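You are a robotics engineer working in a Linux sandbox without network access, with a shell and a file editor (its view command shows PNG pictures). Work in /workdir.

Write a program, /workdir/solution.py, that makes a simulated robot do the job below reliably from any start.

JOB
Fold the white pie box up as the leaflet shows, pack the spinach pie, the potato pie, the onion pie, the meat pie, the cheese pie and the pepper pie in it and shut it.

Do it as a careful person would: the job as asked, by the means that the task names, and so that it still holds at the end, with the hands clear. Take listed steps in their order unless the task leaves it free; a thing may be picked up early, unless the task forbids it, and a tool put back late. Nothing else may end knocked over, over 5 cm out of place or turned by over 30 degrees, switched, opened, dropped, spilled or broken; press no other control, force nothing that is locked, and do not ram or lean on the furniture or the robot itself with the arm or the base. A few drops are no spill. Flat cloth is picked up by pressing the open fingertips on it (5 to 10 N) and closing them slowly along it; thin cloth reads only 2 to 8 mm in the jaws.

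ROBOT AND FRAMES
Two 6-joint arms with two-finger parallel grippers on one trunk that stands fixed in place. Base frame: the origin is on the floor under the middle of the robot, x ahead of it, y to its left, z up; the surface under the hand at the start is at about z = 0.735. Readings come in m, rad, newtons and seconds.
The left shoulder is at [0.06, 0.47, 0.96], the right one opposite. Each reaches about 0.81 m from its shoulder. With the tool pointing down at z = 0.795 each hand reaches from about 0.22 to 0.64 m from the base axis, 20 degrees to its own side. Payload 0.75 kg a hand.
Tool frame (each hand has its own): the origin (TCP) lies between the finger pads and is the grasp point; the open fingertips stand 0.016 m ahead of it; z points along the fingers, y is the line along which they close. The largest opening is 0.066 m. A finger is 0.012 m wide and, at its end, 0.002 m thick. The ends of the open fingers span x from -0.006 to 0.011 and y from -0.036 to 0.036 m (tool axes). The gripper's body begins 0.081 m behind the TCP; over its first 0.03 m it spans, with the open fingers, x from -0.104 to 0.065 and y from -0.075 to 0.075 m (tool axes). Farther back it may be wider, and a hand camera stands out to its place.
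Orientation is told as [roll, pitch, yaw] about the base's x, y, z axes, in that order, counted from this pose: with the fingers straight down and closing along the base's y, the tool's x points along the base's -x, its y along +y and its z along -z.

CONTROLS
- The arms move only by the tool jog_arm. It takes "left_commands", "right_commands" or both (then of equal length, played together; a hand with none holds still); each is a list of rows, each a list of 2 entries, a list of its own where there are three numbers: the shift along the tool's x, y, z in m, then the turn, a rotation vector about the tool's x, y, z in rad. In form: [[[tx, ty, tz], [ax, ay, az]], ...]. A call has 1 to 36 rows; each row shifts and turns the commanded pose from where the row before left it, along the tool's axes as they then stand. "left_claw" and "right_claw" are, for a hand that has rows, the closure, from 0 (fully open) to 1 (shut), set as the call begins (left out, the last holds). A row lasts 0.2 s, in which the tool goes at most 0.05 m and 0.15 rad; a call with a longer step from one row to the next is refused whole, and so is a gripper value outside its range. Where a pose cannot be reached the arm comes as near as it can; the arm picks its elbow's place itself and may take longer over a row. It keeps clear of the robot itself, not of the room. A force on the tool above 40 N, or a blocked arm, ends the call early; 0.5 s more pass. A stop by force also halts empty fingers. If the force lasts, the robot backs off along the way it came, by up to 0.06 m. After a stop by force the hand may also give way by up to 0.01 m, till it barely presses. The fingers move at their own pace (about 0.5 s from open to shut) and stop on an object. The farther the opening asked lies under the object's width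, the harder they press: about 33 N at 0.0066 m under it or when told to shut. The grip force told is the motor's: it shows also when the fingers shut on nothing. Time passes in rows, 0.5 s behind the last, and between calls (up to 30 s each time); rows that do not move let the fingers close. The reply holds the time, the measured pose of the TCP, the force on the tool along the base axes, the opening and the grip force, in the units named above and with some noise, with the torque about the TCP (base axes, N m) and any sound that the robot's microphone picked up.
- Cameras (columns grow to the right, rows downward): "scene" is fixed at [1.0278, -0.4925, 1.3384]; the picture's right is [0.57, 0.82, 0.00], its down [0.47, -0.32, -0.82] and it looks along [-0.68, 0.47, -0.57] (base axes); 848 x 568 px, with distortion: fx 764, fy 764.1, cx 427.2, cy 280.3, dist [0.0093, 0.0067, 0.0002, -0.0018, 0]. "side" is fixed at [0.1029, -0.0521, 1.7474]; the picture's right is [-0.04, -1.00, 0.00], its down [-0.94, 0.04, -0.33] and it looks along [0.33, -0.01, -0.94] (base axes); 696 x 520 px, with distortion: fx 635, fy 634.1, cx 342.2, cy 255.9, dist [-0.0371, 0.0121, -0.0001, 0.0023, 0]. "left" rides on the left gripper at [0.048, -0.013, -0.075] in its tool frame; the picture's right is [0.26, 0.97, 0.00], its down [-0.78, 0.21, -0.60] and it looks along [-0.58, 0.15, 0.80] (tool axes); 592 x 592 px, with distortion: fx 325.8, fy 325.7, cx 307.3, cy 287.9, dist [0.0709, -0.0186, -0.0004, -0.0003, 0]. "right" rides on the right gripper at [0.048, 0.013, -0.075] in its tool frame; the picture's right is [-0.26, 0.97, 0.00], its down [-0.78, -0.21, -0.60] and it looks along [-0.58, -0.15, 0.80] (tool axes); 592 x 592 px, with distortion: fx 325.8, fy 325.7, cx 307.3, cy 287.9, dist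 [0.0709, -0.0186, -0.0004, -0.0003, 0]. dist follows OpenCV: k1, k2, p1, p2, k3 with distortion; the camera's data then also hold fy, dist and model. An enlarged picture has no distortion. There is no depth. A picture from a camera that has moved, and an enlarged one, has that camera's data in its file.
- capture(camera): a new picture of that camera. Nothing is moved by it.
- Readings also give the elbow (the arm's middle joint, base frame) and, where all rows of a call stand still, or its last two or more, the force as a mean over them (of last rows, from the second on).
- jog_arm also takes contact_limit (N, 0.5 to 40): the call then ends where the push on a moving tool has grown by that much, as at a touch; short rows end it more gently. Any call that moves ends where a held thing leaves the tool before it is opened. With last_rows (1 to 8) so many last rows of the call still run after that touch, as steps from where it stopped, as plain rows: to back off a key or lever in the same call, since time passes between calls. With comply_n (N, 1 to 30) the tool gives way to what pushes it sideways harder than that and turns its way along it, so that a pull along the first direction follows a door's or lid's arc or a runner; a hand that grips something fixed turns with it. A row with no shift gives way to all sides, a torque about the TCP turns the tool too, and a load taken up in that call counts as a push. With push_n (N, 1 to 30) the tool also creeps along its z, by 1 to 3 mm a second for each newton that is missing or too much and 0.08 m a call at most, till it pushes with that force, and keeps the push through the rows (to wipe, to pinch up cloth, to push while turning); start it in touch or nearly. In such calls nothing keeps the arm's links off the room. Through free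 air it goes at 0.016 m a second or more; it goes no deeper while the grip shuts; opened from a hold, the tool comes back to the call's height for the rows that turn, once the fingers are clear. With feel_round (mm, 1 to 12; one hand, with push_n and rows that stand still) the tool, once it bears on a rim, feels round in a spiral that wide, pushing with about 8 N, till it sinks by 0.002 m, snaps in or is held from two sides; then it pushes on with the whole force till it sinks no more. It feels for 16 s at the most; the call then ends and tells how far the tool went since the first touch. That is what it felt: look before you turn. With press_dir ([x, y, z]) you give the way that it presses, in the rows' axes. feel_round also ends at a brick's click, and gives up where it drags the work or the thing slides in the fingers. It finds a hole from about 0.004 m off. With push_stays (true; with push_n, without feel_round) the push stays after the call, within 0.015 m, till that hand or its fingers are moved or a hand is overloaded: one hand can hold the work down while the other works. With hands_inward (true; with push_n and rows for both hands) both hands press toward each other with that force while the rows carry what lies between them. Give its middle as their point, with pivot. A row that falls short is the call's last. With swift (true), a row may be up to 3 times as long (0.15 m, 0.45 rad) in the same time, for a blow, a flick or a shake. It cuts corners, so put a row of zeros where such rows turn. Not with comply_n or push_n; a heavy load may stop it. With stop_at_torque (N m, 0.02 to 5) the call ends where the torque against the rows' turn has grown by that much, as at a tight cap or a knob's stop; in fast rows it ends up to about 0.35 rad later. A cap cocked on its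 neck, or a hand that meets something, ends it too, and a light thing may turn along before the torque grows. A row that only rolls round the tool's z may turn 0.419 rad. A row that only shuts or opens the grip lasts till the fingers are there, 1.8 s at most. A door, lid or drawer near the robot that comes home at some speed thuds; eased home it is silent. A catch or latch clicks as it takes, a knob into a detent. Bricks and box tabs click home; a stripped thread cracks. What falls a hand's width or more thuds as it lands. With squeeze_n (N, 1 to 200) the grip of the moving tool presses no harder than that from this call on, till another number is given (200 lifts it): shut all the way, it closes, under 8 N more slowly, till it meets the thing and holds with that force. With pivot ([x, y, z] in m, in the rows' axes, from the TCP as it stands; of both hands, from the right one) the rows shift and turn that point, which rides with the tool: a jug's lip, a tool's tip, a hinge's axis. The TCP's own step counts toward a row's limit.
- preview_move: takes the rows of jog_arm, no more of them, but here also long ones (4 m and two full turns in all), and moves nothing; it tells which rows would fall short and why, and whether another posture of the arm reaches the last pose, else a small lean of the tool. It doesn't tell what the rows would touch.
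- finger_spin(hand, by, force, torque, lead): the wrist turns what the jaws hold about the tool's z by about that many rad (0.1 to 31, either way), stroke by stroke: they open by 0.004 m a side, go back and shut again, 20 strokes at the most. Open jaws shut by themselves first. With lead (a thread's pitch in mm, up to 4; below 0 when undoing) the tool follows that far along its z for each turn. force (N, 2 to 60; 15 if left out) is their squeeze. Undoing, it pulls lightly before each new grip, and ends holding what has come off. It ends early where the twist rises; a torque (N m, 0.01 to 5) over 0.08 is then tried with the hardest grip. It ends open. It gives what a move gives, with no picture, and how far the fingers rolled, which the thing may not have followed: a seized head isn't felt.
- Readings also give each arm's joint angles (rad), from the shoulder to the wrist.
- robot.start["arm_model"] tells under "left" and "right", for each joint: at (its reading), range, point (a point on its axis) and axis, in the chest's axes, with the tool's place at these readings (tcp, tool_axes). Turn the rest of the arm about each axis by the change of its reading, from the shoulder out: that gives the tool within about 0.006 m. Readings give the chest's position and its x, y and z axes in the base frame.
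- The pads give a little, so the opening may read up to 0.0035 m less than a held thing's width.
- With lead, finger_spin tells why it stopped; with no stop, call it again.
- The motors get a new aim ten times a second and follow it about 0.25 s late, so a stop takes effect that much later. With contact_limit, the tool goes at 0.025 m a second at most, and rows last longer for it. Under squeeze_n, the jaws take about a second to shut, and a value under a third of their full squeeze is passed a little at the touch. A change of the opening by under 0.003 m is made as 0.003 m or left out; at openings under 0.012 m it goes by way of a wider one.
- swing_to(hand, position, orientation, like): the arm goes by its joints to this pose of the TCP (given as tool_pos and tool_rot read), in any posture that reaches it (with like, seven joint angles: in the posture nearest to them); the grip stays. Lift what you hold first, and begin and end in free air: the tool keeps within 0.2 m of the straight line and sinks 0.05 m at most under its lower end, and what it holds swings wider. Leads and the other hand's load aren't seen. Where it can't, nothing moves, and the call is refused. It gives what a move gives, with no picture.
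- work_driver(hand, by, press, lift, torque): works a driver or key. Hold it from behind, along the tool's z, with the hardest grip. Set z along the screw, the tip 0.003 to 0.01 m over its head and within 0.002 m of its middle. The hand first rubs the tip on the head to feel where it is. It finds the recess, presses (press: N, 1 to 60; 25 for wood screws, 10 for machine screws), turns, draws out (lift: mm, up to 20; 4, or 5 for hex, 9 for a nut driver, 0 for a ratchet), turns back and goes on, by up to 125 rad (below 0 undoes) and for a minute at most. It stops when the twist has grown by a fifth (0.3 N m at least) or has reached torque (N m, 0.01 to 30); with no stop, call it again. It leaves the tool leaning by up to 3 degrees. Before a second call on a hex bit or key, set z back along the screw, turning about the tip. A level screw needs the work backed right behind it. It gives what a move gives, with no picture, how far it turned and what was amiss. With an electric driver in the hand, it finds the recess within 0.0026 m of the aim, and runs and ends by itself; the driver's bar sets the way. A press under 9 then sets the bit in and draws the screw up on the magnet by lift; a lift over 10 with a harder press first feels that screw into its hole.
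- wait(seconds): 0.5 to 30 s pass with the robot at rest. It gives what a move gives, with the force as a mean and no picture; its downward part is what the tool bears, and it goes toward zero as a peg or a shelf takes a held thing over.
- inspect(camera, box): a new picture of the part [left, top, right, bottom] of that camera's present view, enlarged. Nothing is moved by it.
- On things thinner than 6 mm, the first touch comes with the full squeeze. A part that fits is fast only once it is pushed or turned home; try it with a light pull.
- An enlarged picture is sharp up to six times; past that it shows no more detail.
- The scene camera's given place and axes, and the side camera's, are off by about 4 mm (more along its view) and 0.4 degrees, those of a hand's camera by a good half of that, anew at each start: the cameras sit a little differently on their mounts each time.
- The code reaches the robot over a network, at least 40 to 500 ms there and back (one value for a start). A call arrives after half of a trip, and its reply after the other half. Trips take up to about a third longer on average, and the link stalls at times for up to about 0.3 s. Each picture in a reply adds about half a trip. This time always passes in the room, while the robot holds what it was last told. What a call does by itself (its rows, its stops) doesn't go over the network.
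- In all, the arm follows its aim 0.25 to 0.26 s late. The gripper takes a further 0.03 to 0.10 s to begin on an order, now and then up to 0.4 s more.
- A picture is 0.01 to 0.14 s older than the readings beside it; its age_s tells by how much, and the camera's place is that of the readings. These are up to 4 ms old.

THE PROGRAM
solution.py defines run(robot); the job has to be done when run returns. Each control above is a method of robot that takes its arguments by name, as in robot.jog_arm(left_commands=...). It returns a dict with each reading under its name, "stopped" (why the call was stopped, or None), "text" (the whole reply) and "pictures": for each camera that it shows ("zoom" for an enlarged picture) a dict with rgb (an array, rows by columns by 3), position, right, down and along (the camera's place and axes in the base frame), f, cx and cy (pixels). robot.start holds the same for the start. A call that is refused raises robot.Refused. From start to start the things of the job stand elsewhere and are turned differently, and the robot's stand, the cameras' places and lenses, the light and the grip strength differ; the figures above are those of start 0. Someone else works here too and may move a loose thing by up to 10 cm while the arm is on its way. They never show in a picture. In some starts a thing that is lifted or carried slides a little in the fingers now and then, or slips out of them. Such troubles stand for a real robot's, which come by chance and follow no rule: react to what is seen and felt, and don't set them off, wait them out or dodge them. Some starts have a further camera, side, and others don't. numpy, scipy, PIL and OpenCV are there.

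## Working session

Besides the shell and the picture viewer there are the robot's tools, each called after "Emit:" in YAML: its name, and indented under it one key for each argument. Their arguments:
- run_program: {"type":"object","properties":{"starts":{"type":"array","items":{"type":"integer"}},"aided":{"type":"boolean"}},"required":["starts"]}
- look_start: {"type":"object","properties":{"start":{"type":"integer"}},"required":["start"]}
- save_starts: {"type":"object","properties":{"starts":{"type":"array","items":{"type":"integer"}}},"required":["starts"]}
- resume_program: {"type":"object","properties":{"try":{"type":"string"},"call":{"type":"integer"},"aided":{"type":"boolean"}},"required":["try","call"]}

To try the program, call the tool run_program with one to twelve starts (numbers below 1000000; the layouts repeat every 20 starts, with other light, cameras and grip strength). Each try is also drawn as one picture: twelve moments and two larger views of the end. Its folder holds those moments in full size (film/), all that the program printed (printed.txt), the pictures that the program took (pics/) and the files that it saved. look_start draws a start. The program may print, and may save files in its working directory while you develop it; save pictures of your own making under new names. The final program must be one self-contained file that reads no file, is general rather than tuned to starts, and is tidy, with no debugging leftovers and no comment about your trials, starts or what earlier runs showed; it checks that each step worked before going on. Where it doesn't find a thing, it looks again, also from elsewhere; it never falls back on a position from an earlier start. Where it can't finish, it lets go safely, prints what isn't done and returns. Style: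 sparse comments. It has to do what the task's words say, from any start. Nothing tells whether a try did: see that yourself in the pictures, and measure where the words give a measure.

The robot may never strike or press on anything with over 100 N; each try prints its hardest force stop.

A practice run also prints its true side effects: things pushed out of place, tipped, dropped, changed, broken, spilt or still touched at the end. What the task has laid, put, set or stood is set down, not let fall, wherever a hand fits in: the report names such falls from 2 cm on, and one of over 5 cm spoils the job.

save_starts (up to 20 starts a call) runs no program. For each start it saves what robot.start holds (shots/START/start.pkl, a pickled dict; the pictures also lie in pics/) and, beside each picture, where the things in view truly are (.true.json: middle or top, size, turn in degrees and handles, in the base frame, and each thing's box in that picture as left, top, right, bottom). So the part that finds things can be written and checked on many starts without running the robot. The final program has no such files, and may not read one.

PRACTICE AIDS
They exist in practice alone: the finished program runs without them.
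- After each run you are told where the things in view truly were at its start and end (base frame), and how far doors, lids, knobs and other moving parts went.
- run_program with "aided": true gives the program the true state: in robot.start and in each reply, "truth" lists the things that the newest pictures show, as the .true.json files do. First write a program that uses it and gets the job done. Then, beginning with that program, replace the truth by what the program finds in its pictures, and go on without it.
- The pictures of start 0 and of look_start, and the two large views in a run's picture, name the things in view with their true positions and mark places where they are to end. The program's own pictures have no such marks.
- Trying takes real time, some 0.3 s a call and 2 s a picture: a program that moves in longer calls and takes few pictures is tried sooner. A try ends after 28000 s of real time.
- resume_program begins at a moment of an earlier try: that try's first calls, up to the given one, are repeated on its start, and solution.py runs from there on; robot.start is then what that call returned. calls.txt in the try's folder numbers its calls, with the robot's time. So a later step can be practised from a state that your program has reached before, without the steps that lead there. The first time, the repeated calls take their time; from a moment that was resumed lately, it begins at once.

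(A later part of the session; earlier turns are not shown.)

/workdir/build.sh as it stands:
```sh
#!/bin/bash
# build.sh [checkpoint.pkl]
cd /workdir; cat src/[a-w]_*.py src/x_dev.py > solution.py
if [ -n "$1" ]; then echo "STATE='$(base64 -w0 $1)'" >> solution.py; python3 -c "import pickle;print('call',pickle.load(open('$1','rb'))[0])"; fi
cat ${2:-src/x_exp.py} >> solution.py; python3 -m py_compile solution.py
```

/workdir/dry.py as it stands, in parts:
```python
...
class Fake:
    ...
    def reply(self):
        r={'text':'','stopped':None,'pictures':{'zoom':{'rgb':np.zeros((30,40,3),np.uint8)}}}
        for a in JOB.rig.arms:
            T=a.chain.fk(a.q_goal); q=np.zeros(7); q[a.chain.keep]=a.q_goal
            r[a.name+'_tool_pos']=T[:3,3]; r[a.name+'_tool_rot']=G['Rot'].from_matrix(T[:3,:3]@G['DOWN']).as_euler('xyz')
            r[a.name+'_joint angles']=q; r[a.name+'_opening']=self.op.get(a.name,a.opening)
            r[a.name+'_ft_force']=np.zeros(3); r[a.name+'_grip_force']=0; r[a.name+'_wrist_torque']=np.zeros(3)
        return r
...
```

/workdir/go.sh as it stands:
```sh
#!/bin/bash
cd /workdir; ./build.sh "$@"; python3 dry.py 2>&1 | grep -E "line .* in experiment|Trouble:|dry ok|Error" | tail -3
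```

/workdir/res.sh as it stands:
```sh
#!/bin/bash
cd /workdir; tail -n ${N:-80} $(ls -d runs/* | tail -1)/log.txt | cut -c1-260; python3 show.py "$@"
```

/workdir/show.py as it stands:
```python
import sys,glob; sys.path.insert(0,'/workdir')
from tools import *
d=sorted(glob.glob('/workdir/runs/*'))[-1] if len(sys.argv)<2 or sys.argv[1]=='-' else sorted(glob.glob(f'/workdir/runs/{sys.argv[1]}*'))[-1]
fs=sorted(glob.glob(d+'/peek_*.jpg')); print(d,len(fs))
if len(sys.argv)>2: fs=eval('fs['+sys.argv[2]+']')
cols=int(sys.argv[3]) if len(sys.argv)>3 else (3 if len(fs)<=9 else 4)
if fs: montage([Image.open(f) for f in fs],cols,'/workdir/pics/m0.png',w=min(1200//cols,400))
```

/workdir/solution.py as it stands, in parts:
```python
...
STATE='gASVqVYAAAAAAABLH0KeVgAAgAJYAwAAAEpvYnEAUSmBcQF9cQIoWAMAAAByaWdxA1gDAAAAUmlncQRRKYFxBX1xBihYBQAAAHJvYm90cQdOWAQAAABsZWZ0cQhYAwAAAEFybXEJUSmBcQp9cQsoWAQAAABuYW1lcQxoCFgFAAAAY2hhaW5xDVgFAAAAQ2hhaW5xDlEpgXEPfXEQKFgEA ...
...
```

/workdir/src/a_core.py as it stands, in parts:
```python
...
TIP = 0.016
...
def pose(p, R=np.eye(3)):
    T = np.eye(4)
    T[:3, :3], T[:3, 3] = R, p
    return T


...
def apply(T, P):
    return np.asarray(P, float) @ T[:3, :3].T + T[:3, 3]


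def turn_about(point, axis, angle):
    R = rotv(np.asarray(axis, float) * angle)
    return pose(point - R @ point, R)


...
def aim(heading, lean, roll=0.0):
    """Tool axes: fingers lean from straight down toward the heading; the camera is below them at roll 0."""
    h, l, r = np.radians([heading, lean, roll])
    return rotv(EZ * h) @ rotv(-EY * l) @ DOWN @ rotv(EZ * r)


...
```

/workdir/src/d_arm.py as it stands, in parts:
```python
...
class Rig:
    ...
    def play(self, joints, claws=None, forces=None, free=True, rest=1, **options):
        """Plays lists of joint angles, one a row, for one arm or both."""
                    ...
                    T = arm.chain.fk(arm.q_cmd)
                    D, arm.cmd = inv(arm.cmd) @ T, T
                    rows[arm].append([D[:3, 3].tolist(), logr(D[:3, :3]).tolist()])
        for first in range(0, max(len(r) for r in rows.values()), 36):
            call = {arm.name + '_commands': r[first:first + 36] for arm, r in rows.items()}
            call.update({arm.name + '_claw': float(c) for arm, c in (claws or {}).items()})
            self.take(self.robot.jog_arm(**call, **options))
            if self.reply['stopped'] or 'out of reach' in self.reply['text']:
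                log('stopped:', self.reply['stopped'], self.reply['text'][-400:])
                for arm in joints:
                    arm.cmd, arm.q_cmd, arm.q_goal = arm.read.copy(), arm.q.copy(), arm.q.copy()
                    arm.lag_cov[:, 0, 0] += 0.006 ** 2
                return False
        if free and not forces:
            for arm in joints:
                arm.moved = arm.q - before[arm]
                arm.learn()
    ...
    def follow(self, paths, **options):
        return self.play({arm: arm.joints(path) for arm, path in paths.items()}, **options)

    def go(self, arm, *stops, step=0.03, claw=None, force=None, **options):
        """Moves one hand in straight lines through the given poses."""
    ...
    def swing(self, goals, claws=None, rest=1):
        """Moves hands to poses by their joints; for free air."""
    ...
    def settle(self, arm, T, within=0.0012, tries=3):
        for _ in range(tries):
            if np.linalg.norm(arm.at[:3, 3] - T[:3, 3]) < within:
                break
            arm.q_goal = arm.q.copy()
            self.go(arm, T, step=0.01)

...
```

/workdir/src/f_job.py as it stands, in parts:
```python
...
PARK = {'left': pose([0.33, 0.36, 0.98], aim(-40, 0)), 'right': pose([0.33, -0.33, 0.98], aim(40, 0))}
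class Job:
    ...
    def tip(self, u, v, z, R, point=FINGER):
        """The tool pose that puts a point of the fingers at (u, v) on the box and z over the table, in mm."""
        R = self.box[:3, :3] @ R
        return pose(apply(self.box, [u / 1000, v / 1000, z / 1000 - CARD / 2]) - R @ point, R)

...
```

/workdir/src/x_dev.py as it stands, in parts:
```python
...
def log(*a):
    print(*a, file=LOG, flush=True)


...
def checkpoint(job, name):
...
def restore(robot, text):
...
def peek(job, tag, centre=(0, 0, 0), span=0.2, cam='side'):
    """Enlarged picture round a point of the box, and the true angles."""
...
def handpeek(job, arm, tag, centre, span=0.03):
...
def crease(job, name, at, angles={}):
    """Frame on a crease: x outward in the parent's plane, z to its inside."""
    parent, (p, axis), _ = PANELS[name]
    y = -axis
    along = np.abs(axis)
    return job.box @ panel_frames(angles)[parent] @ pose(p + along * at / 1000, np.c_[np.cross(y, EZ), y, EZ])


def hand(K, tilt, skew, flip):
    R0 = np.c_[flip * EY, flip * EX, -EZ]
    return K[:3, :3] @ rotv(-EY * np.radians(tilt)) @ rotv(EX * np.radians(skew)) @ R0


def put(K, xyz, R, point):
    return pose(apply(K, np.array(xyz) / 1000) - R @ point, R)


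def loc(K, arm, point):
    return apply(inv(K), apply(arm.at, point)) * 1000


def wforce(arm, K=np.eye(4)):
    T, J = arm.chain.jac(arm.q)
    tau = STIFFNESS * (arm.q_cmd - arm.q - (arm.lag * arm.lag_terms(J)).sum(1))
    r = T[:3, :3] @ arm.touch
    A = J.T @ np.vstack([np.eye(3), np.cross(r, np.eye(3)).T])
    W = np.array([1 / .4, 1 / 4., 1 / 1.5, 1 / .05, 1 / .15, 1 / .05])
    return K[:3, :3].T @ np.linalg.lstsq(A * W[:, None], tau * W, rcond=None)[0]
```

```bash
cd /workdir; ./res.sh; python3 -c "
from PIL import Image; print(Image.open('pics/m0.png').size)"
```

```text
over H in [-16.5  -0.5   8.6] out [51.  -0.8  4.9] w 66.1 0.2 [ 0.3 -0.5  0.4] | W [50.2  1.5  4.7] [1.5 0.7 2.7]
press H in [-12.3  -3.5   1.9] out [54.7 -3.6 -0. ] w 65.5 0.0 [ -5.3   7.8 -24.3] | W [50.2  2.3  4. ] [1.7 0.7 3.4]
wdown H in [-12.5  -3.3   1.8] out [54.4 -3.3  0. ] w 65.5 0.0 [ -6.    8.8 -26.7] | W [49.4  2.8  0.9] [ 0.3 -1.4 -0.5]
shut H in [-10.5  -3.5   2. ] out [44.6 -3.4 -0.1] w 53.6 0.6 [ -4.6   7.8 -26.8] | W [49.3  2.5  0.9] [ 0.2 -1.6 -0.7]
t1 H in [-9.8 -3.2  1.9] out [42.1 -3.4  3.5] w 50.5 0.4 [ -4.7   9.  -28.6] | W [49.1  2.2  0.7] [ 0.6 -1.   0.1]
t7 H in [-9.8 -3.   1.6] out [41.6 -3.9  7.8] w 50.2 0.1 [ -1.3   3.6 -14.6] | W [49.   2.2  0.7] [ 0.8 -1.1  1.2]
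@ 46 t7 [0.435, 0.024, 0.736] -1.0 0 {}
stopped: stopped in row 7 (right hand): the force on the tool passed its limit at 40 N (the readings are from after the stop); the commanded pose is now the measured one  [0.133, -0.255, 1.165]
right joints allow a turn about the tool's z of: [2.094, -0.349]
chest position: [-0.0002, -0.0001, 0.9601]
chest axes: [[1.0, 0.0, 0.0001], [0.0, 1.0, 0.0], [-0.0001, 0.0, 1.0]]
stops so far: 1, the hardest at 40 N
stopped in row 7 (right hand): the force on the tool passed its limit at 40 N (the readings are from after the stop); the commanded pose is now the measured one
under H in [-9.8 -2.9  1.7] out [41.6 -3.8  7.9] w 50.2 0.0 [ -1.4   3.7 -14.5] | W [48.3  0.6  1.3] [3.5 4.5 9.5]
@ 48 under [0.435, 0.024, 0.736] -1.0 0 {}
CHECKPOINT a 48
a20 H in [-9.8 -2.9  2.1] out [41.5 -3.9  8.2] w 50.2 0.0 [ -1.6   4.  -13.8] | W [34.6 -0.4 12.2] [1.2 1.9 7.9]
@ 50 a20 [0.435, 0.024, 0.736] -1.0 0 {}
a35 H in [-9.8 -2.8  2.1] out [41.5 -3.8  8.2] w 50.2 0.1 [ -1.6   4.  -13.8] | W [30.1 -1.6 21.2] [2.3 4.3 6.8]
@ 52 a35 [0.435, 0.024, 0.736] -1.0 0 {}
a50 H in [-17.9  -1.8   2.1] out [49.2 -3.  10.1] w 66.1 0.0 [ -1.5   3.7 -15. ] | W [24.8 -1.  28.2] [-0.4  1.2  4.3]
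@ 55 a50 [0.441, 0.022, 0.736] -1.0 0 {}
a70 H in [-17.9  -1.8   2.1] out [49.2 -3.1 10.1] w 66.1 0.0 [ -1.6   3.9 -15.4] | W [13.2 -1.9 35.2] [-3.1 -3.1 -8. ]
@ 57 a70 [0.441, 0.022, 0.736] -1.0 0 {}
a90 H in [-17.9  -1.8   2.1] out [49.2 -3.1 10.1] w 66.1 0.1 [ -1.6   3.9 -15.4] | W [ 1.  -1.8 37.4] [-0.6 -0.9 -4.2]
@ 59 a90 [0.441, 0.022, 0.736] -1.0 0 {}
a110 H in [-17.9  -1.8   2.1] out [49.2 -3.1 10.1] w 66.1 0.1 [ -1.6   3.9 -15.4] | W [-11.3  -2.4  37.5] [-0.3 -0.7 -3.1]
@ 61 a110 [0.441, 0.022, 0.736] -1.0 0 {}
off H in [-17.9  -1.8   2.1] out [49.2 -3.1 10.1] w 66.1 0.1 [ -1.6   3.9 -15.4] | W [49.4 -0.7 33.2] [-0.2 -0.4 -1.2]
@ 63 off [0.441, 0.022, 0.736] -1.0 0 {}
/workdir/runs/024_start13 9
(1200, 891)
```

View /workdir/pics/m0.png

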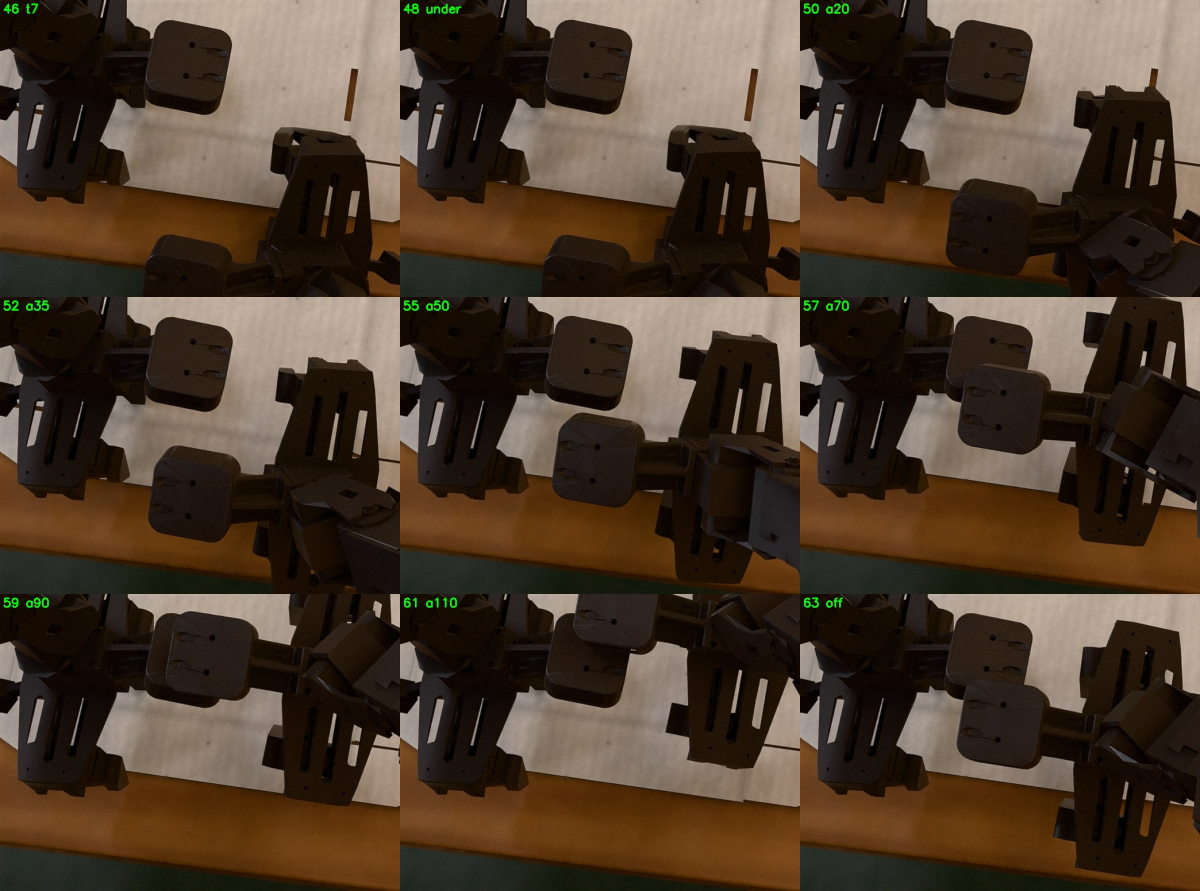

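```bash
cd /workdir; sed -i "s/log('stopped:', self.reply\['stopped'\], self.reply\['text'\]\[-400:\])/log('stopped:', str(self.reply['stopped'])[:90])/" src/d_arm.py
cat > src/x_exp.py <<'EOF'


def experiment(robot):
    job=restore(robot,STATE); rig=job.rig; H=job.left
    name=('side',-1); C=(-100,0,20)
    KH=crease(job,name,0)
    fh=-1
    RH=lambda t: hand(KH,t,15,fh)
    inner=lambda: np.array([0.0079,-fh*(H.opening/2+0.0015),TIP])
    outer=lambda: np.array([0.0079,fh*H.opening/2,TIP])
    def st(tag): log(tag,'in',loc(KH,H,inner()),'out',loc(KH,H,outer()),'w',round(H.opening*1000,1),rig.reply['left_grip_force'],wforce(H,KH),rig.reply['left_ft_force'])
    see=lambda tag: (st(tag),peek(job,tag,C,0.13,'side'))
    F=np.array([0,0,-18.]); H.touch=inner()
    def sq(n): rig.play({H:[H.q_goal]*4},claws={H:1},forces={H:F},squeeze_n=n)
    def tilt(a):
        G=H.goal; P=apply(G,inner())
        rig.follow({H:[turn_about(P,-KH[:3,1],np.radians(t))@G for t in np.linspace(0,a,int(abs(a)/1.5)+1)[1:]]},forces={H:F})
    TH=put(KH,(-19,0,8),RH(-2.5),inner())
    rig.swing({H:pose([0,0,.04])@TH,job.right:PARK['right']},claws={H:0})
    rig.go(H,TH,step=0.01); rig.settle(H,TH); st('over')
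    rig.go(H,put(KH,(-19,0,0.5),RH(-2.5),inner()),step=0.002,force=[0,0,0]); st('touch')
    rig.play({H:[H.q_goal]*4},forces={H:[F*k for k in (.25,.5,.75,1)]}); st('press')
    checkpoint(job,'a')
    sq(8); st('s8')
    tilt(4); see('t1'); sq(15); st('s15'); tilt(6); see('t7'); sq(20); st('s20'); tilt(6); see('t13'); sq(25); st('s25'); tilt(6); see('t19'); tilt(6); see('t25'); tilt(8); see('t33')
    rig.play({H:[H.q_goal]*3},claws={H:0},forces={H:F}); see('open')
EOF
./go.sh runs/007_start13/ck_cal.pkl
```

```text
call 31
dry ok 15 calls 83 rows {'left': [array([ 0.43, -0.12,  0.99,  0.01,  0.63, -0.89]), array([ 0.99,  1.03,  2.  ,  0.6 ,  1.4 , -0.3 ])], 'right': [array([ 0.48, -0.15,  2.01,  0.01,  1.26, -0.26]), array([ 0.48, -0.15,  2.01,  0.01,  1.26, -0.26])]}
```

Emit:
resume_program:
  try: "007_start13"
  call: 31
  aided: true

```text
start 13: the program ran to its end; ended at 97 s after 25 calls; force stops 1, the hardest at 56 N; side effects: none; picture: runs/025_start13/film.png
truly, at the start (base frame, m): white pie box middle [0.437, 0.024, 0.736], turned -1.0 degrees; spinach pie middle [0.407, -0.229, 0.75], turned -99.0 degrees; white pie box inside top [0.437, 0.026, 0.738], turned -1.0 degrees; potato pie middle [0.487, -0.234, 0.75], turned -90.0 degrees; onion pie middle [0.567, -0.239, 0.75], turned -81.0 degrees; meat pie middle [0.406, -0.31, 0.75], turned -99.0 degrees; cheese pie middle [0.486, -0.314, 0.75], turned -90.0 degrees; pepper pie middle [0.566, -0.319, 0.75], turned -81.0 degrees; pierced wind cover middle [0.432, -0.455, 0.77], turned -90.0 degrees; baking tray middle [0.488, -0.274, 0.739], turned -93.0 degrees; bowl grommet middle [0.337, -0.45, 0.755], turned -90.0 degrees; brass shaft sleeve middle [0.332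, -0.53, 0.775], turned -90.0 degrees; clay pipe bowl middle [0.412, -0.555, 0.772], turned -90.0 degrees; white pie box inner wall middle [0.433, -0.143, 0.736], turned to 0.0 degrees (shut 90.0, open 0.0); white pie box left side middle [0.323, 0.027, 0.736], turned to 0.0 degrees (shut 90.0, open 0.0); white pie box wall top middle [0.433, -0.119, 0.736], turned to 0.0 degrees (shut 90.0, open 0.0)
truly, at the end (base frame, m): white pie box middle [0.42, 0.028, 0.736], turned -3.0 degrees; spinach pie middle [0.407, -0.229, 0.75], turned -99.0 degrees; white pie box inside top [0.42, 0.029, 0.738], turned -3.0 degrees; potato pie middle [0.487, -0.234, 0.75], turned -90.0 degrees; onion pie middle [0.567, -0.239, 0.75], turned -81.0 degrees; meat pie middle [0.406, -0.31, 0.75], turned -99.0 degrees; cheese pie middle [0.486, -0.314, 0.75], turned -90.0 degrees; pepper pie middle [0.566, -0.319, 0.75], turned -81.0 degrees; white pie box left side middle [0.307, 0.033, 0.737], turned to 1.0 degrees (shut 90.0, open 0.0); white pie box left front ear middle [0.302, -0.087, 0.737], turned to 0.0 degrees (shut 90.0, open 0.0); white pie box left back ear middle [0.313, 0.15, 0.737], turned to 0.1 degrees (shut 90.0, open 0.0); white pie box front wall middle [0.415, -0.09, 0.737], turned to 0.1 degrees (shut 90.0, open 0.0); white pie box back wall middle [0.426, 0.146, 0.736], turned to 0.0 degrees (shut 90.0, open 0.0); white pie box wall top middle [0.414, -0.115, 0.737], turned to -0.0 degrees (shut 90.0, open 0.0); white pie box inner wall middle [0.413, -0.14, 0.737], turned to -0.0 degrees (shut 90.0, open 0.0); white pie box right side middle [0.533, 0.022, 0.737], turned to 0.1 degrees (shut 90.0, open 0.0)
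truly, parts that move: white pie box inner wall turns from 90 (shut) to 0 (open) degrees: 0 at the start, 0 to 0 on the way, -0 at the end; white pie box left side turns from 90 (shut) to 0 (open) degrees: 0 at the start, 0 to 1 on the way, 1 at the end; white pie box wall top turns from 90 (shut) to 0 (open) degrees: 0 at the start, 0 to 0 on the way, -0 at the end; white pie box left lid wing turns from 90 (shut) to 0 (open) degrees: 0 at the start, 0 to 0 on the way, 0 at the end; white pie box lid flap turns from 90 (shut) to 0 (open) degrees: 0 at the start, 0 to 0 on the way, 0 at the end; white pie box lid turns from 90 (shut) to 0 (open) degrees: 0 at the start, 0 to 0 on the way, 0 at the end; white pie box left front ear turns from 90 (shut) to 0 (open) degrees: -0 at the start, -0 to -0 on the way, 0 at the end; white pie box left back ear turns from 90 (shut) to 0 (open) degrees: 0 at the start, 0 to 0.1 on the way, 0.1 at the end
```

```bash
cd /workdir; ./res.sh
```

```text
over in [-18.4   1.8   9.9] out [49.1  1.6  6.9] w 66.1 0.0 [-0.4  0.3 -1.7] [-0.9, 1.0, 3.2]
touch in [-21.5   3.3   3. ] out [46.   3.3 -0.3] w 66.1 0.1 [-1.2  1.3 -5.9] [-0.5, 1.0, 3.6]
press in [-20.4   1.6   2. ] out [47.2  2.5 -0.5] w 66.1 0.6 [ -2.2   2.6 -24.3] [2.3, -1.5, 17.4]
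CHECKPOINT a 38
s8 in [-18.8   1.    1.9] out [44.7  1.6 -0.2] w 62.1 8.3 [ -1.4   0.9 -20.5] [6.2, -7.6, 19.7]
t1 in [-13.3  -2.6   1.9] out [39.4 -2.8  3.5] w 51.3 1.8 [ -2.4   4.5 -27.6] [2.8, 0.3, 18.7]
@ 41 t1 [0.43, 0.028, 0.736] -2.0 0 {'left side': 1.0}
s15 in [-4.  -4.7  2. ] out [22.4 -4.6  2.8] w 24.9 2.8 [ -2.1   4.9 -28.9] [6.2, -2.5, 19.1]
t7 in [ 8.2 -7.1  1.8] out [ 9.7 -7.1  1.9] w 0.0 8.2 [ -0.6   4.3 -23.8] [-0.6, 4.6, 18.4]
@ 44 t7 [0.411, 0.031, 0.736] -3.0 0 {'left side': 1.0}
s20 in [ 8.3 -7.   1.8] out [ 9.8 -7.   1.9] w 0.0 8.8 [ -0.6   4.3 -24.4] [1.4, 2.9, 19.3]
t13 in [ 8.4 -6.9  1.6] out [ 9.8 -7.   1.9] w 0.0 8.6 [  0.6   1.1 -11.7] [-3.9, 4.8, 19.8]
@ 47 t13 [0.411, 0.031, 0.736] -3.0 0 {'left side': 1.0}
s25 in [ 8.4 -6.9  1.6] out [ 9.8 -7.   1.9] w 0.0 8.1 [  0.6   1.1 -11.7] [-2.5, 4.4, 19.8]
t19 in [ 8.4 -6.9  1.2] out [ 9.8 -6.9  1.6] w 0.0 8.6 [-0.6  0.2 -3.6] [-7.0, 5.7, 21.6]
@ 50 t19 [0.411, 0.031, 0.736] -3.0 0 {'left side': 1.0}
t25 in [ 8.3 -7.1  1.3] out [ 9.7 -7.1  1.9] w 0.0 9.0 [-1.8 -0.6 -0.8] [-8.7, 4.1, 23.0]
@ 52 t25 [0.411, 0.031, 0.736] -3.0 0 {'left side': 1.0}
t33 in [ 8.4 -7.   1.2] out [ 9.7 -7.   1.9] w 0.0 8.2 [-4.7 -0.3  2.5] [-13.0, 5.6, 28.1]
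@ 54 t33 [0.411, 0.031, 0.736] -3.0 0 {'left side': 1.0}
stopped: stopped in row 1 (left hand): the force on the tool passed its limit at 56 N (the readings
open in [-0.3 -3.7  2.6] out [31.1 -4.3 20.7] w 34.8 0.0 [-0.3  0.9 -1.3] [5.0, -4.8, -1.7]
@ 56 open [0.42, 0.028, 0.736] -3.0 0 {'left side': 1.0}
/workdir/runs/025_start13 7
```

```bash
cd /workdir; cat > src/x_exp.py <<'EOF'


def experiment(robot):
    job=restore(robot,STATE); rig=job.rig; H=job.left; W=job.right
    name=('side',-1); C=(-115,-40,10)
    KH=crease(job,name,-40)
    fh=-1
    RH=lambda t: hand(KH,t,15,fh)
    inner=lambda: np.array([0.0079,-fh*(H.opening/2+0.0015),TIP])
    outer=lambda: np.array([0.0079,fh*H.opening/2,TIP])
    def st(tag): log(tag,'in',loc(KH,H,inner()),'out',loc(KH,H,outer()),'w',round(H.opening*1000,1),rig.reply['left_grip_force'],wforce(H,KH),rig.reply['left_ft_force'])
    see=lambda tag: (st(tag),handpeek(job,W,tag,C,0.05))
    F=np.array([0,0,-18.]); H.touch=inner()
    def sq(n): rig.play({H:[H.q_goal]*4},claws={H:1},forces={H:F},squeeze_n=n)
    def tilt(a,point=inner,force=F):
        G=H.goal; P=apply(G,point())
        rig.follow({H:[turn_about(P,-KH[:3,1],np.radians(t))@G for t in np.linspace(0,a,int(abs(a)/1.5)+2)[1:]]},forces={H:force})
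    TH=put(KH,(50,0,6),RH(-5),outer())
    rig.swing({H:pose([0,0,.04])@TH,W:job.tip(-112,-175,25,aim(90,47))},claws={H:0})
    rig.go(H,TH,step=0.01); rig.settle(H,TH); st('over')
    rig.go(H,put(KH,(50,0,-1.5),RH(-5),outer()),step=0.002,force=[0,0,0]); see('touch')
    rig.go(H,put(KH,(39,0,-1.5),RH(-5),outer()),step=0.002,force=[0,0,0]); see('push')
    tilt(3.5,outer,np.zeros(3)); see('level')
    rig.play({H:[H.q_goal]*4},forces={H:[F*k for k in (.25,.5,.75,1)]}); see('press')
    checkpoint(job,'a')
    sq(10); see('s10')
    tilt(3); see('t1'); tilt(3); see('t4'); sq(15); see('s15'); tilt(4); see('t8'); sq(20); see('s20'); tilt(5); see('t13'); tilt(6); see('t19')
EOF
./go.sh runs/007_start13/ck_cal.pkl
```

```text
call 31
dry ok 14 calls 87 rows {'left': [array([ 0.42, -0.14,  0.98,  0.  ,  0.68, -0.79]), array([ 1.05,  1.01,  2.01,  0.46,  1.26, -0.28])], 'right': [array([ 0.49, -0.12,  2.02,  0.1 ,  0.65, -2.73]), array([ 0.57,  0.51,  2.28,  1.84,  1.23, -0.38])]}
```

Emit:
resume_program:
  try: "007_start13"
  call: 31
  aided: true

```text
start 13: the program ran to its end; ended at 98 s after 30 calls; force stops 0; side effects: pie box is still touched; picture: runs/026_start13/film.png
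truly, at the start (base frame, m): white pie box middle [0.437, 0.024, 0.736], turned -1.0 degrees; spinach pie middle [0.407, -0.229, 0.75], turned -99.0 degrees; white pie box inside top [0.437, 0.026, 0.738], turned -1.0 degrees; potato pie middle [0.487, -0.234, 0.75], turned -90.0 degrees; onion pie middle [0.567, -0.239, 0.75], turned -81.0 degrees; meat pie middle [0.406, -0.31, 0.75], turned -99.0 degrees; cheese pie middle [0.486, -0.314, 0.75], turned -90.0 degrees; pepper pie middle [0.566, -0.319, 0.75], turned -81.0 degrees; pierced wind cover middle [0.432, -0.455, 0.77], turned -90.0 degrees; baking tray middle [0.488, -0.274, 0.739], turned -93.0 degrees; bowl grommet middle [0.337, -0.45, 0.755], turned -90.0 degrees; brass shaft sleeve middle [0.332, -0.53, 0.775], turned -90.0 degrees; clay pipe bowl middle [0.412, -0.555, 0.772], turned -90.0 degrees; white pie box inner wall middle [0.433, -0.143, 0.736], turned to 0.0 degrees (shut 90.0, open 0.0); white pie box left side middle [0.323, 0.027, 0.736], turned to 0.0 degrees (shut 90.0, open 0.0); white pie box wall top middle [0.433, -0.119, 0.736], turned to 0.0 degrees (shut 90.0, open 0.0)
truly, at the end (base frame, m): white pie box middle [0.418, 0.032, 0.736], turned -3.0 degrees; spinach pie middle [0.407, -0.229, 0.75], turned -99.0 degrees; white pie box inside top [0.418, 0.034, 0.738], turned -3.0 degrees; potato pie middle [0.487, -0.234, 0.75], turned -90.0 degrees; onion pie middle [0.567, -0.239, 0.75], turned -81.0 degrees; meat pie middle [0.406, -0.31, 0.75], turned -99.0 degrees; cheese pie middle [0.486, -0.314, 0.75], turned -90.0 degrees; pepper pie middle [0.566, -0.319, 0.75], turned -81.0 degrees; white pie box left side middle [0.305, 0.038, 0.737], turned to 0.1 degrees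 (shut 90.0, open 0.0); white pie box left front ear middle [0.299, -0.083, 0.737], turned to 0.0 degrees (shut 90.0, open 0.0); white pie box inner wall middle [0.41, -0.135, 0.737], turned to -0.0 degrees (shut 90.0, open 0.0); white pie box front wall middle [0.412, -0.086, 0.737], turned to 0.0 degrees (shut 90.0, open 0.0); white pie box wall top middle [0.411, -0.111, 0.737], turned to -0.0 degrees (shut 90.0, open 0.0); white pie box left back ear middle [0.311, 0.155, 0.737], turned to 0.1 degrees (shut 90.0, open 0.0); white pie box back wall middle [0.424, 0.15, 0.737], turned to 0.0 degrees (shut 90.0, open 0.0); white pie box right side middle [0.531, 0.027, 0.737], turned to 0.0 degrees (shut 90.0, open 0.0)
truly, parts that move: white pie box inner wall turns from 90 (shut) to 0 (open) degrees: 0 at the start, 0 to 0 on the way, -0 at the end; white pie box left side turns from 90 (shut) to 0 (open) degrees: 0 at the start, 0 to 0.1 on the way, 0.1 at the end; white pie box wall top turns from 90 (shut) to 0 (open) degrees: 0 at the start, 0 to 0 on the way, -0 at the end; white pie box left lid wing turns from 90 (shut) to 0 (open) degrees: 0 at the start, 0 to 0 on the way, 0 at the end; white pie box lid flap turns from 90 (shut) to 0 (open) degrees: 0 at the start, 0 to 0 on the way, 0 at the end; white pie box lid turns from 90 (shut) to 0 (open) degrees: 0 at the start, 0 to 0 on the way, 0 at the end; white pie box left front ear turns from 90 (shut) to 0 (open) degrees: -0 at the start, -0 to -0 on the way, 0 at the end; white pie box front wall turns from 90 (shut) to 0 (open) degrees: -0 at the start, -0 to 0.1 on the way, 0 at the end
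```

```bash
cd /workdir; ./res.sh
```

```text
over in [-17.9  -1.   11.2] out [49.4 -1.   5. ] w 66.1 0.0 [ 0.2 -0.1 -0.1] [4.6, -7.1, -2.0]
touch in [-17.7  -1.1   6. ] out [49.6 -1.1 -0.2] w 66.1 0.1 [ 0.2  0.4 -0.6] [-5.1, 9.1, 7.7]
@ 39 touch [0.437, 0.024, 0.736] -1.0 0 {}
push in [-23.7   2.3   5.4] out [43.7  2.1  0.1] w 66.1 0.1 [-0.8 -0.7 -0.1] [-8.1, 10.2, 3.5]
@ 41 push [0.437, 0.024, 0.736] -1.0 0 {}
level in [-26.3   2.4   2.4] out [41.2  1.8  0.3] w 66.1 0.0 [-0.8  0.9 -3.7] [-7.5, 10.8, 3.9]
@ 43 level [0.438, 0.025, 0.737] -1.0 0 {}
press in [-26.1   2.1   2.2] out [41.5  1.3  1. ] w 66.1 0.1 [ -1.6   1.1 -21.8] [-0.2, 0.0, 18.0]
@ 45 press [0.438, 0.025, 0.736] -1.0 0 {}
CHECKPOINT a 45
s10 in [-25.9   1.8   2.1] out [41.1  1.1  0.9] w 65.5 8.8 [ -2.    1.8 -23. ] [3.5, -3.3, 18.3]
@ 47 s10 [0.438, 0.025, 0.736] -1.0 0 {}
t1 in [-21.2  -1.8   2.1] out [34.8 -2.4  3.9] w 54.5 2.1 [ -1.    1.5 -19.5] [2.7, -2.0, 19.1]
@ 49 t1 [0.435, 0.028, 0.736] -1.0 0 {}
t4 in [-15.3  -5.1   2.1] out [21.5 -5.3  4.9] w 35.4 1.4 [ -0.4   1.8 -19.5] [-1.4, 6.3, 18.5]
@ 51 t4 [0.429, 0.03, 0.736] -2.0 0 {}
s15 in [-5.1 -7.2  2.3] out [ 3.6 -7.1  3. ] w 7.2 2.7 [ -1.2   4.1 -26.6] [8.0, -3.0, 19.2]
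@ 53 s15 [0.419, 0.032, 0.736] -3.0 0 {}
t8 in [-0.8 -8.3  2. ] out [ 0.7 -8.3  2.2] w 0.0 2.7 [  0.8   1.  -14.4] [-0.9, 5.8, 17.8]
@ 55 t8 [0.418, 0.032, 0.736] -3.0 0 {}
s20 in [-0.7 -8.3  2. ] out [ 0.8 -8.3  2.2] w 0.0 2.8 [  0.5   1.6 -17.8] [-1.4, 5.2, 17.9]
@ 57 s20 [0.418, 0.032, 0.736] -3.0 0 {}
t13 in [-0.8 -8.2  1.8] out [ 0.7 -8.3  2.1] w 0.0 1.6 [  0.4   1.1 -12.1] [-4.3, 7.3, 20.4]
@ 59 t13 [0.418, 0.032, 0.736] -3.0 0 {}
t19 in [-0.9 -8.2  1.6] out [ 0.6 -8.2  2. ] w 0.0 0.4 [-0.5  0.2 -5.8] [-8.1, 6.1, 20.7]
@ 61 t19 [0.418, 0.032, 0.736] -3.0 0 {}
/workdir/runs/026_start13 12
```

View /workdir/pics/m0.png

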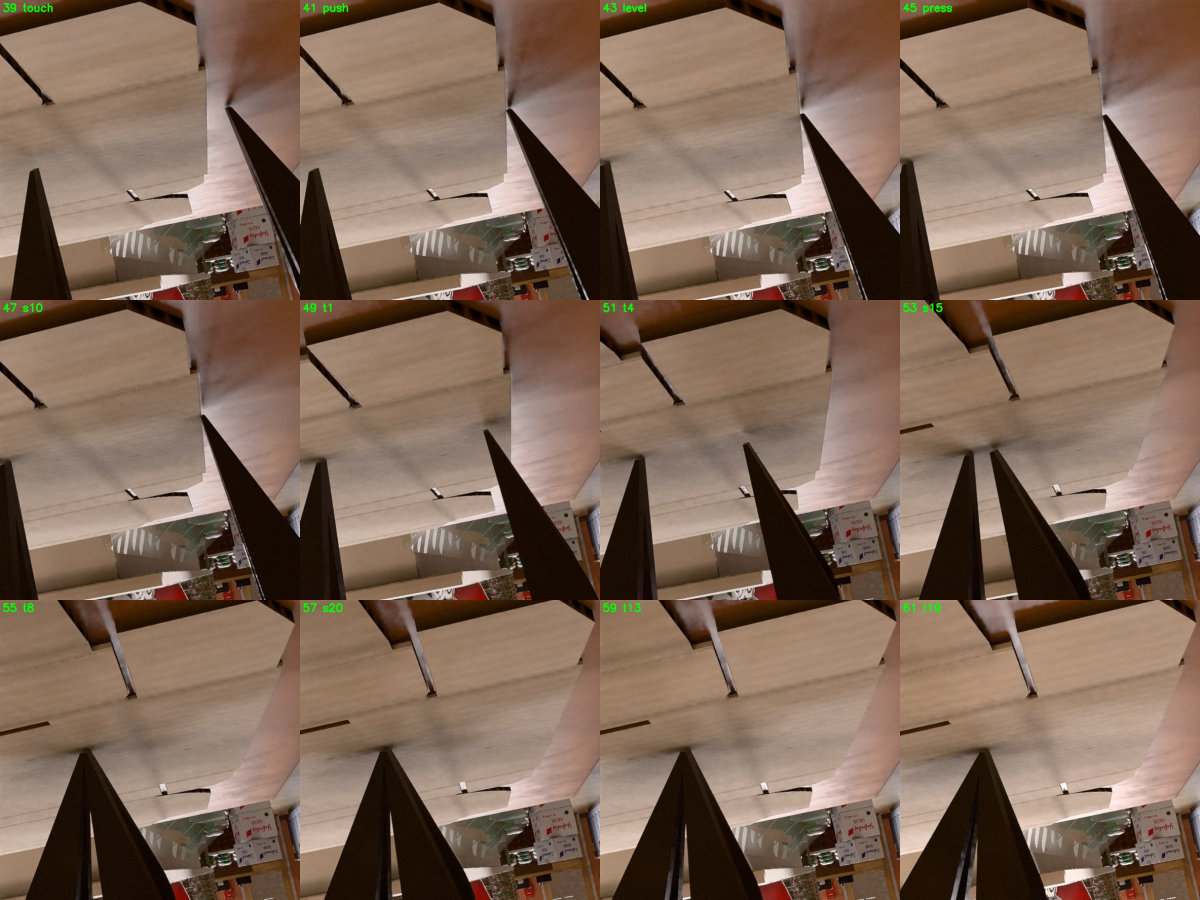

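```bash
cd /workdir; python3 - <<'EOF'
s=open('src/x_exp.py').read()
s=s.replace("RH(-5),outer()),step=0.002,force=[0,0,0]); see('touch')","RH(-5),outer()),step=0.002,force=[0,0,0]); st('touch')")
s=s.replace("(50,0,-1.5)","(50,0,-2.5)").replace("(39,0,-1.5)","(37,0,-2.5)").replace("see('push')","st('push')")
s=s.replace("tilt(3.5,outer,np.zeros(3)); see('level')","tilt(1.5,outer,np.zeros(3)); st('level'); H.touch=0.8*inner()+0.2*outer()")
s=s.replace("sq(10); see('s10')","sq(10); see('s10'); H.touch=inner()")
s=s.replace("tilt(3); see('t1'); tilt(3); see('t4'); sq(15); see('s15'); tilt(4); see('t8'); sq(20); see('s20'); tilt(5); see('t13'); tilt(6); see('t19')",
"""for n,a in ((0,2),(0,3),(15,3),(20,3),(0,3),(25,3),(0,4),(0,5),(0,6)):
        if n: sq(n); st(f's{n}')
        tilt(a); see('t')
        if H.opening<0.04: break""")
s=s.replace("C,0.05)","(-125,-40,8),0.025)")
open('src/x_exp.py','w').write(s)
EOF
./go.sh runs/007_start13/ck_cal.pkl
```

```text
call 31
dry ok 19 calls 108 rows {'left': [array([ 0.42, -0.14,  0.75,  0.  ,  0.67, -0.79]), array([ 1.05,  1.14,  2.01,  0.55,  1.43, -0.28])], 'right': [array([ 0.49, -0.12,  2.02,  0.1 ,  0.65, -2.73]), array([ 0.57,  0.51,  2.28,  1.84,  1.23, -0.38])]}
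```

Emit:
resume_program:
  try: "007_start13"
  call: 31
  aided: true

```text
start 13: the program ran to its end; ended at 101 s after 28 calls; force stops 0; side effects: pie box is still touched; picture: runs/027_start13/film.png
truly, at the start (base frame, m): white pie box middle [0.437, 0.024, 0.736], turned -1.0 degrees; spinach pie middle [0.407, -0.229, 0.75], turned -99.0 degrees; white pie box inside top [0.437, 0.026, 0.738], turned -1.0 degrees; potato pie middle [0.487, -0.234, 0.75], turned -90.0 degrees; onion pie middle [0.567, -0.239, 0.75], turned -81.0 degrees; meat pie middle [0.406, -0.31, 0.75], turned -99.0 degrees; cheese pie middle [0.486, -0.314, 0.75], turned -90.0 degrees; pepper pie middle [0.566, -0.319, 0.75], turned -81.0 degrees; pierced wind cover middle [0.432, -0.455, 0.77], turned -90.0 degrees; baking tray middle [0.488, -0.274, 0.739], turned -93.0 degrees; bowl grommet middle [0.337, -0.45, 0.755], turned -90.0 degrees; brass shaft sleeve middle [0.332, -0.53, 0.775], turned -90.0 degrees; clay pipe bowl middle [0.412, -0.555, 0.772], turned -90.0 degrees; white pie box inner wall middle [0.433, -0.143, 0.736], turned to 0.0 degrees (shut 90.0, open 0.0); white pie box left side middle [0.323, 0.027, 0.736], turned to 0.0 degrees (shut 90.0, open 0.0); white pie box wall top middle [0.433, -0.119, 0.736], turned to 0.0 degrees (shut 90.0, open 0.0)
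truly, at the end (base frame, m): white pie box middle [0.433, 0.032, 0.737], turned -3.0 degrees; spinach pie middle [0.407, -0.229, 0.75], turned -99.0 degrees; white pie box inside top [0.433, 0.033, 0.738], turned -3.0 degrees; potato pie middle [0.487, -0.234, 0.75], turned -90.0 degrees; onion pie middle [0.567, -0.239, 0.75], turned -81.0 degrees; meat pie middle [0.406, -0.31, 0.75], turned -99.0 degrees; cheese pie middle [0.486, -0.314, 0.75], turned -90.0 degrees; pepper pie middle [0.566, -0.319, 0.75], turned -81.0 degrees; white pie box left side middle [0.32, 0.037, 0.737], turned to 0.0 degrees (shut 90.0, open 0.0); white pie box left front ear middle [0.314, -0.083, 0.737], turned to 0.0 degrees (shut 90.0, open 0.0); white pie box inner wall middle [0.425, -0.136, 0.737], turned to 0.0 degrees (shut 90.0, open 0.0); white pie box front wall middle [0.427, -0.086, 0.737], turned to 0.1 degrees (shut 90.0, open 0.0); white pie box wall top middle [0.426, -0.111, 0.737], turned to 0.0 degrees (shut 90.0, open 0.0); white pie box left back ear middle [0.325, 0.154, 0.737], turned to 0.0 degrees (shut 90.0, open 0.0); white pie box back wall middle [0.438, 0.15, 0.737], turned to 0.0 degrees (shut 90.0, open 0.0); baking tray middle [0.488, -0.274, 0.739], turned -93.0 degrees
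truly, parts that move: white pie box inner wall turns from 90 (shut) to 0 (open) degrees: 0 at the start, 0 to 0 on the way, 0 at the end; white pie box left side turns from 90 (shut) to 0 (open) degrees: 0 at the start, 0 to 12 on the way, 0 at the end; white pie box wall top turns from 90 (shut) to 0 (open) degrees: 0 at the start, 0 to 0 on the way, 0 at the end; white pie box left lid wing turns from 90 (shut) to 0 (open) degrees: 0 at the start, 0 to 0 on the way, 0 at the end; white pie box lid flap turns from 90 (shut) to 0 (open) degrees: 0 at the start, 0 to 0 on the way, 0 at the end; white pie box lid turns from 90 (shut) to 0 (open) degrees: 0 at the start, 0 to 0 on the way, 0 at the end; white pie box left front ear turns from 90 (shut) to 0 (open) degrees: -0 at the start, -0 to -0 on the way, 0 at the end; white pie box front wall turns from 90 (shut) to 0 (open) degrees: -0 at the start, -0 to 0.1 on the way, 0.1 at the end
```

```bash
cd /workdir; ./res.sh
```

```text
over in [-18.2  -0.9  11.4] out [49.1 -0.8  5.2] w 66.1 0.0 [ 0.4 -0.4  0.8] [4.6, -6.9, -1.8]
touch in [-18.   -0.8   6.1] out [49.3 -0.7 -0.1] w 66.1 0.0 [-0.   0.8 -1.6] [-3.7, 7.3, 8.5]
push in [-23.5   3.7   5.3] out [43.9  3.2 -0. ] w 66.1 0.1 [-1.9  0.1 -3.6] [-9.4, 10.4, 4.8]
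level in [-25.5   3.5   3.9] out [42.   3.1 -0.1] w 66.1 0.0 [-0.4 -1.1 -0.8] [-8.6, 10.0, 4.7]
press in [-25.1   1.7   2.2] out [41.9  2.8 -0.5] w 65.5 0.1 [ -3.4   3.6 -25.4] [4.7, -9.5, 19.1]
@ 42 press [0.437, 0.025, 0.736] -1.0 0 {}
CHECKPOINT a 42
s10 in [-23.2   1.5   2.2] out [41.8  2.3 -0.4] w 63.5 8.7 [ -3.3   3.5 -24.6] [1.4, -6.6, 20.7]
@ 44 s10 [0.437, 0.025, 0.736] -1.0 0 {}
t in [-22.    0.5   2.2] out [42.1  0.7  1.3] w 62.6 8.8 [ -1.5   1.1 -18.8] [-3.6, 2.8, 17.9]
@ 46 t [0.437, 0.026, 0.736] -1.0 0 {'left side': 2.1}
t in [-21.5  -0.6   2.1] out [41.8 -1.1  4.6] w 61.8 8.6 [ -2.1   2.6 -19.6] [-0.1, -3.9, 21.3]
@ 48 t [0.437, 0.026, 0.736] -2.0 0 {'left side': 5.9}
s15 in [-21.6  -0.6   2. ] out [41.7 -1.1  4.5] w 61.8 12.8 [ -2.1   2.6 -19.7] [0.0, -2.3, 21.6]
t in [-20.6  -0.5   1.8] out [41.3 -1.2  7. ] w 60.6 13.7 [ -1.1   1.  -12.2] [-4.2, 0.9, 21.7]
@ 51 t [0.437, 0.026, 0.736] -2.0 0 {'left side': 9.2}
s20 in [-15.3  -0.2   2. ] out [41.4 -1.1  7.3] w 55.4 19.2 [ -2.1   1.9 -13.9] [-6.5, 1.5, 20.6]
t in [-12.4  -0.3   1.7] out [40.8 -1.2  8.9] w 52.2 17.3 [-1.1 -1.2 -1.1] [-11.4, 6.6, 20.5]
@ 54 t [0.437, 0.026, 0.736] -2.0 0 {'left side': 12.0}
t in [-5.5 -0.6  1.7] out [35.3 -1.9  9.2] w 40.0 0.1 [-2.  -1.3  2.4] [-9.1, 1.3, 19.6]
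@ 56 t [0.438, 0.027, 0.737] -2.0 0 {}
s25 in [ 1.1 -7.1  1.8] out [ 2.6 -7.2  2.1] w 0.0 20.0 [  0.2   0.6 -12.3] [3.2, -4.9, 16.0]
t in [ 1.2 -7.6  1.8] out [ 2.7 -7.6  2.1] w 0.0 20.1 [ 0.6 -1.8 -1.3] [-2.9, 2.8, 16.9]
@ 59 t [0.433, 0.032, 0.737] -3.0 0 {}
/workdir/runs/027_start13 8
```

```bash
cd /workdir; cat > src/x_exp.py <<'EOF'


def experiment(robot):
    job=restore(robot,STATE); rig=job.rig; H=job.left; W=job.right
    name=('side',-1); C=(-115,-40,10)
    KH=crease(job,name,-40)
    fh=-1
    inner=lambda: np.array([0.0079,-fh*(H.opening/2+0.0015),TIP])
    outer=lambda: np.array([0.0079,fh*H.opening/2,TIP])
    def st(tag): log(tag,'in',loc(KH,H,inner()),'out',loc(KH,H,outer()),'w',round(H.opening*1000,1),rig.reply['left_grip_force'],wforce(H,KH),rig.reply['left_ft_force'])
    see=lambda tag: (st(tag),handpeek(job,W,tag,(-115,-40,15),0.04))
    F=np.array([0,0,-30.])
    def sq(n): rig.play({H:[H.q_goal]*4},claws={H:1},forces={H:F},squeeze_n=n)
    def tilt(a,point=inner,force=F):
        G=H.goal; P=apply(G,point())
        rig.follow({H:[turn_about(P,-KH[:3,1],np.radians(t))@G for t in np.linspace(0,a,int(abs(a)/1.5)+2)[1:]]},forces={H:force})
    H.touch=0.85*inner()+0.15*outer()
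    sq(10); st('s10'); H.touch=inner()
    for n,a in ((0,4),(16,4),(22,3),(0,3),(0,3),(26,3),(0,4),(0,5),(0,6),(0,6)):
        if n: sq(n); st(f's{n}')
        tilt(a); see('t')
        if H.opening<0.04: break
    rig.play({H:[H.q_goal]*3},claws={H:0},forces={H:F}); see('open')
EOF
./go.sh runs/027_start13/ck_a.pkl
```

```text
call 42
    f=Fake(); G['experiment'](f); np.set_printoptions(precision=2); print('dry ok',f.n,'calls',f.rows,'rows',M)
  File "solution.py", line 812, in experiment
sol.Trouble: the left hand cannot reach [0.355, -0.018, 0.77] [0.83, 1.22, 0.56, 0.6, 1.57, -0.72]
```

```bash
cd /workdir; sed -i 's/,(0,6),(0,6)):/):/' src/x_exp.py; ./go.sh runs/027_start13/ck_a.pkl
```

```text
call 42
dry ok 13 calls 57 rows {'left': [array([ 0.86,  0.84,  0.83,  0.14,  0.72, -0.79]), array([ 1.02,  1.09,  1.33,  0.52,  1.35, -0.64])]}
```

Emit:
resume_program:
  try: "027_start13"
  call: 42
  aided: true

```text
start 13: the program ran to its end; ended at 87 s after 8 calls; force stops 1, the hardest at 52 N; side effects: none; picture: runs/028_start13/film.png
truly, at the start (base frame, m): white pie box middle [0.437, 0.024, 0.736], turned -1.0 degrees; spinach pie middle [0.407, -0.229, 0.75], turned -99.0 degrees; white pie box inside top [0.437, 0.026, 0.738], turned -1.0 degrees; potato pie middle [0.487, -0.234, 0.75], turned -90.0 degrees; onion pie middle [0.567, -0.239, 0.75], turned -81.0 degrees; meat pie middle [0.406, -0.31, 0.75], turned -99.0 degrees; cheese pie middle [0.486, -0.314, 0.75], turned -90.0 degrees; pepper pie middle [0.566, -0.319, 0.75], turned -81.0 degrees; pierced wind cover middle [0.432, -0.455, 0.77], turned -90.0 degrees; baking tray middle [0.488, -0.274, 0.739], turned -93.0 degrees; bowl grommet middle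 [0.337, -0.45, 0.755], turned -90.0 degrees; brass shaft sleeve middle [0.332, -0.53, 0.775], turned -90.0 degrees; clay pipe bowl middle [0.412, -0.555, 0.772], turned -90.0 degrees; white pie box inner wall middle [0.433, -0.143, 0.736], turned to 0.0 degrees (shut 90.0, open 0.0); white pie box left side middle [0.323, 0.027, 0.736], turned to 0.0 degrees (shut 90.0, open 0.0); white pie box wall top middle [0.433, -0.119, 0.736], turned to 0.0 degrees (shut 90.0, open 0.0)
truly, at the end (base frame, m): white pie box middle [0.431, 0.032, 0.737], turned -2.0 degrees; spinach pie middle [0.407, -0.229, 0.75], turned -99.0 degrees; white pie box inside top [0.431, 0.033, 0.738], turned -2.0 degrees; potato pie middle [0.487, -0.234, 0.75], turned -90.0 degrees; onion pie middle [0.567, -0.239, 0.75], turned -81.0 degrees; meat pie middle [0.406, -0.31, 0.75], turned -99.0 degrees; cheese pie middle [0.486, -0.314, 0.75], turned -90.0 degrees; pepper pie middle [0.566, -0.319, 0.75], turned -81.0 degrees; white pie box left side middle [0.318, 0.036, 0.737], turned to 0.4 degrees (shut 90.0, open 0.0); white pie box left front ear middle [0.313, -0.084, 0.737], turned to 0.0 degrees (shut 90.0, open 0.0); white pie box inner wall middle [0.424, -0.136, 0.737], turned to -0.0 degrees (shut 90.0, open 0.0); white pie box wall top middle [0.425, -0.111, 0.737], turned to -0.0 degrees (shut 90.0, open 0.0); white pie box front wall middle [0.426, -0.087, 0.737], turned to 0.1 degrees (shut 90.0, open 0.0); white pie box left back ear middle [0.323, 0.154, 0.737], turned to 0.1 degrees (shut 90.0, open 0.0); white pie box back wall middle [0.436, 0.15, 0.737], turned to -0.0 degrees (shut 90.0, open 0.0); baking tray middle [0.488, -0.274, 0.739], turned -93.0 degrees
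truly, parts that move: white pie box inner wall turns from 90 (shut) to 0 (open) degrees: 0 at the start, 0 to 0 on the way, -0 at the end; white pie box left side turns from 90 (shut) to 0 (open) degrees: 0 at the start, 0 to 5.5 on the way, 0.4 at the end; white pie box wall top turns from 90 (shut) to 0 (open) degrees: 0 at the start, 0 to 0 on the way, -0 at the end; white pie box left lid wing turns from 90 (shut) to 0 (open) degrees: 0 at the start, 0 to 0 on the way, 0 at the end; white pie box lid flap turns from 90 (shut) to 0 (open) degrees: 0 at the start, 0 to 0 on the way, 0 at the end; white pie box lid turns from 90 (shut) to 0 (open) degrees: 0 at the start, 0 to 0 on the way, 0 at the end; white pie box left front ear turns from 90 (shut) to 0 (open) degrees: -0 at the start, -0 to -0 on the way, 0 at the end; white pie box front wall turns from 90 (shut) to 0 (open) degrees: -0 at the start, -0 to 0.1 on the way, 0.1 at the end
```

```bash
cd /workdir; ./res.sh
```

```text
s10 in [-23.7   1.    2.2] out [42.1  1.3 -0.3] w 64.4 8.9 [ -4.1   4.9 -39.9] [3.7, -7.4, 27.2]
t in [-19.8  -3.5   2. ] out [44.8 -3.6  4.1] w 63.2 7.7 [ -2.1   2.3 -28.9] [-4.0, 3.4, 25.1]
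@ 45 t [0.435, 0.029, 0.736] -2.0 0 {'left side': 5.3}
s16 in [-19.8  -3.4   2. ] out [44.5 -3.7  4.3] w 62.9 15.4 [ -2.2   2.3 -29.4] [-3.1, 1.6, 30.2]
t in [-11.3  -9.4   2.1] out [17.1 -9.6  4.4] w 27.0 1.9 [ -0.6   2.2 -28.6] [0.6, 2.4, 26.3]
@ 48 t [0.428, 0.034, 0.736] -2.0 0 {}
stopped: stopped in row 1 (left hand): the force on the tool passed its limit at 52 N (the readings
open in [-14.1  -8.1   2.3] out [39.3 -8.6  7.9] w 52.2 0.1 [-0.4  0.3 -0.9] [-2.2, 3.2, 0.9]
@ 50 open [0.431, 0.032, 0.737] -2.0 0 {}
/workdir/runs/028_start13 3
```

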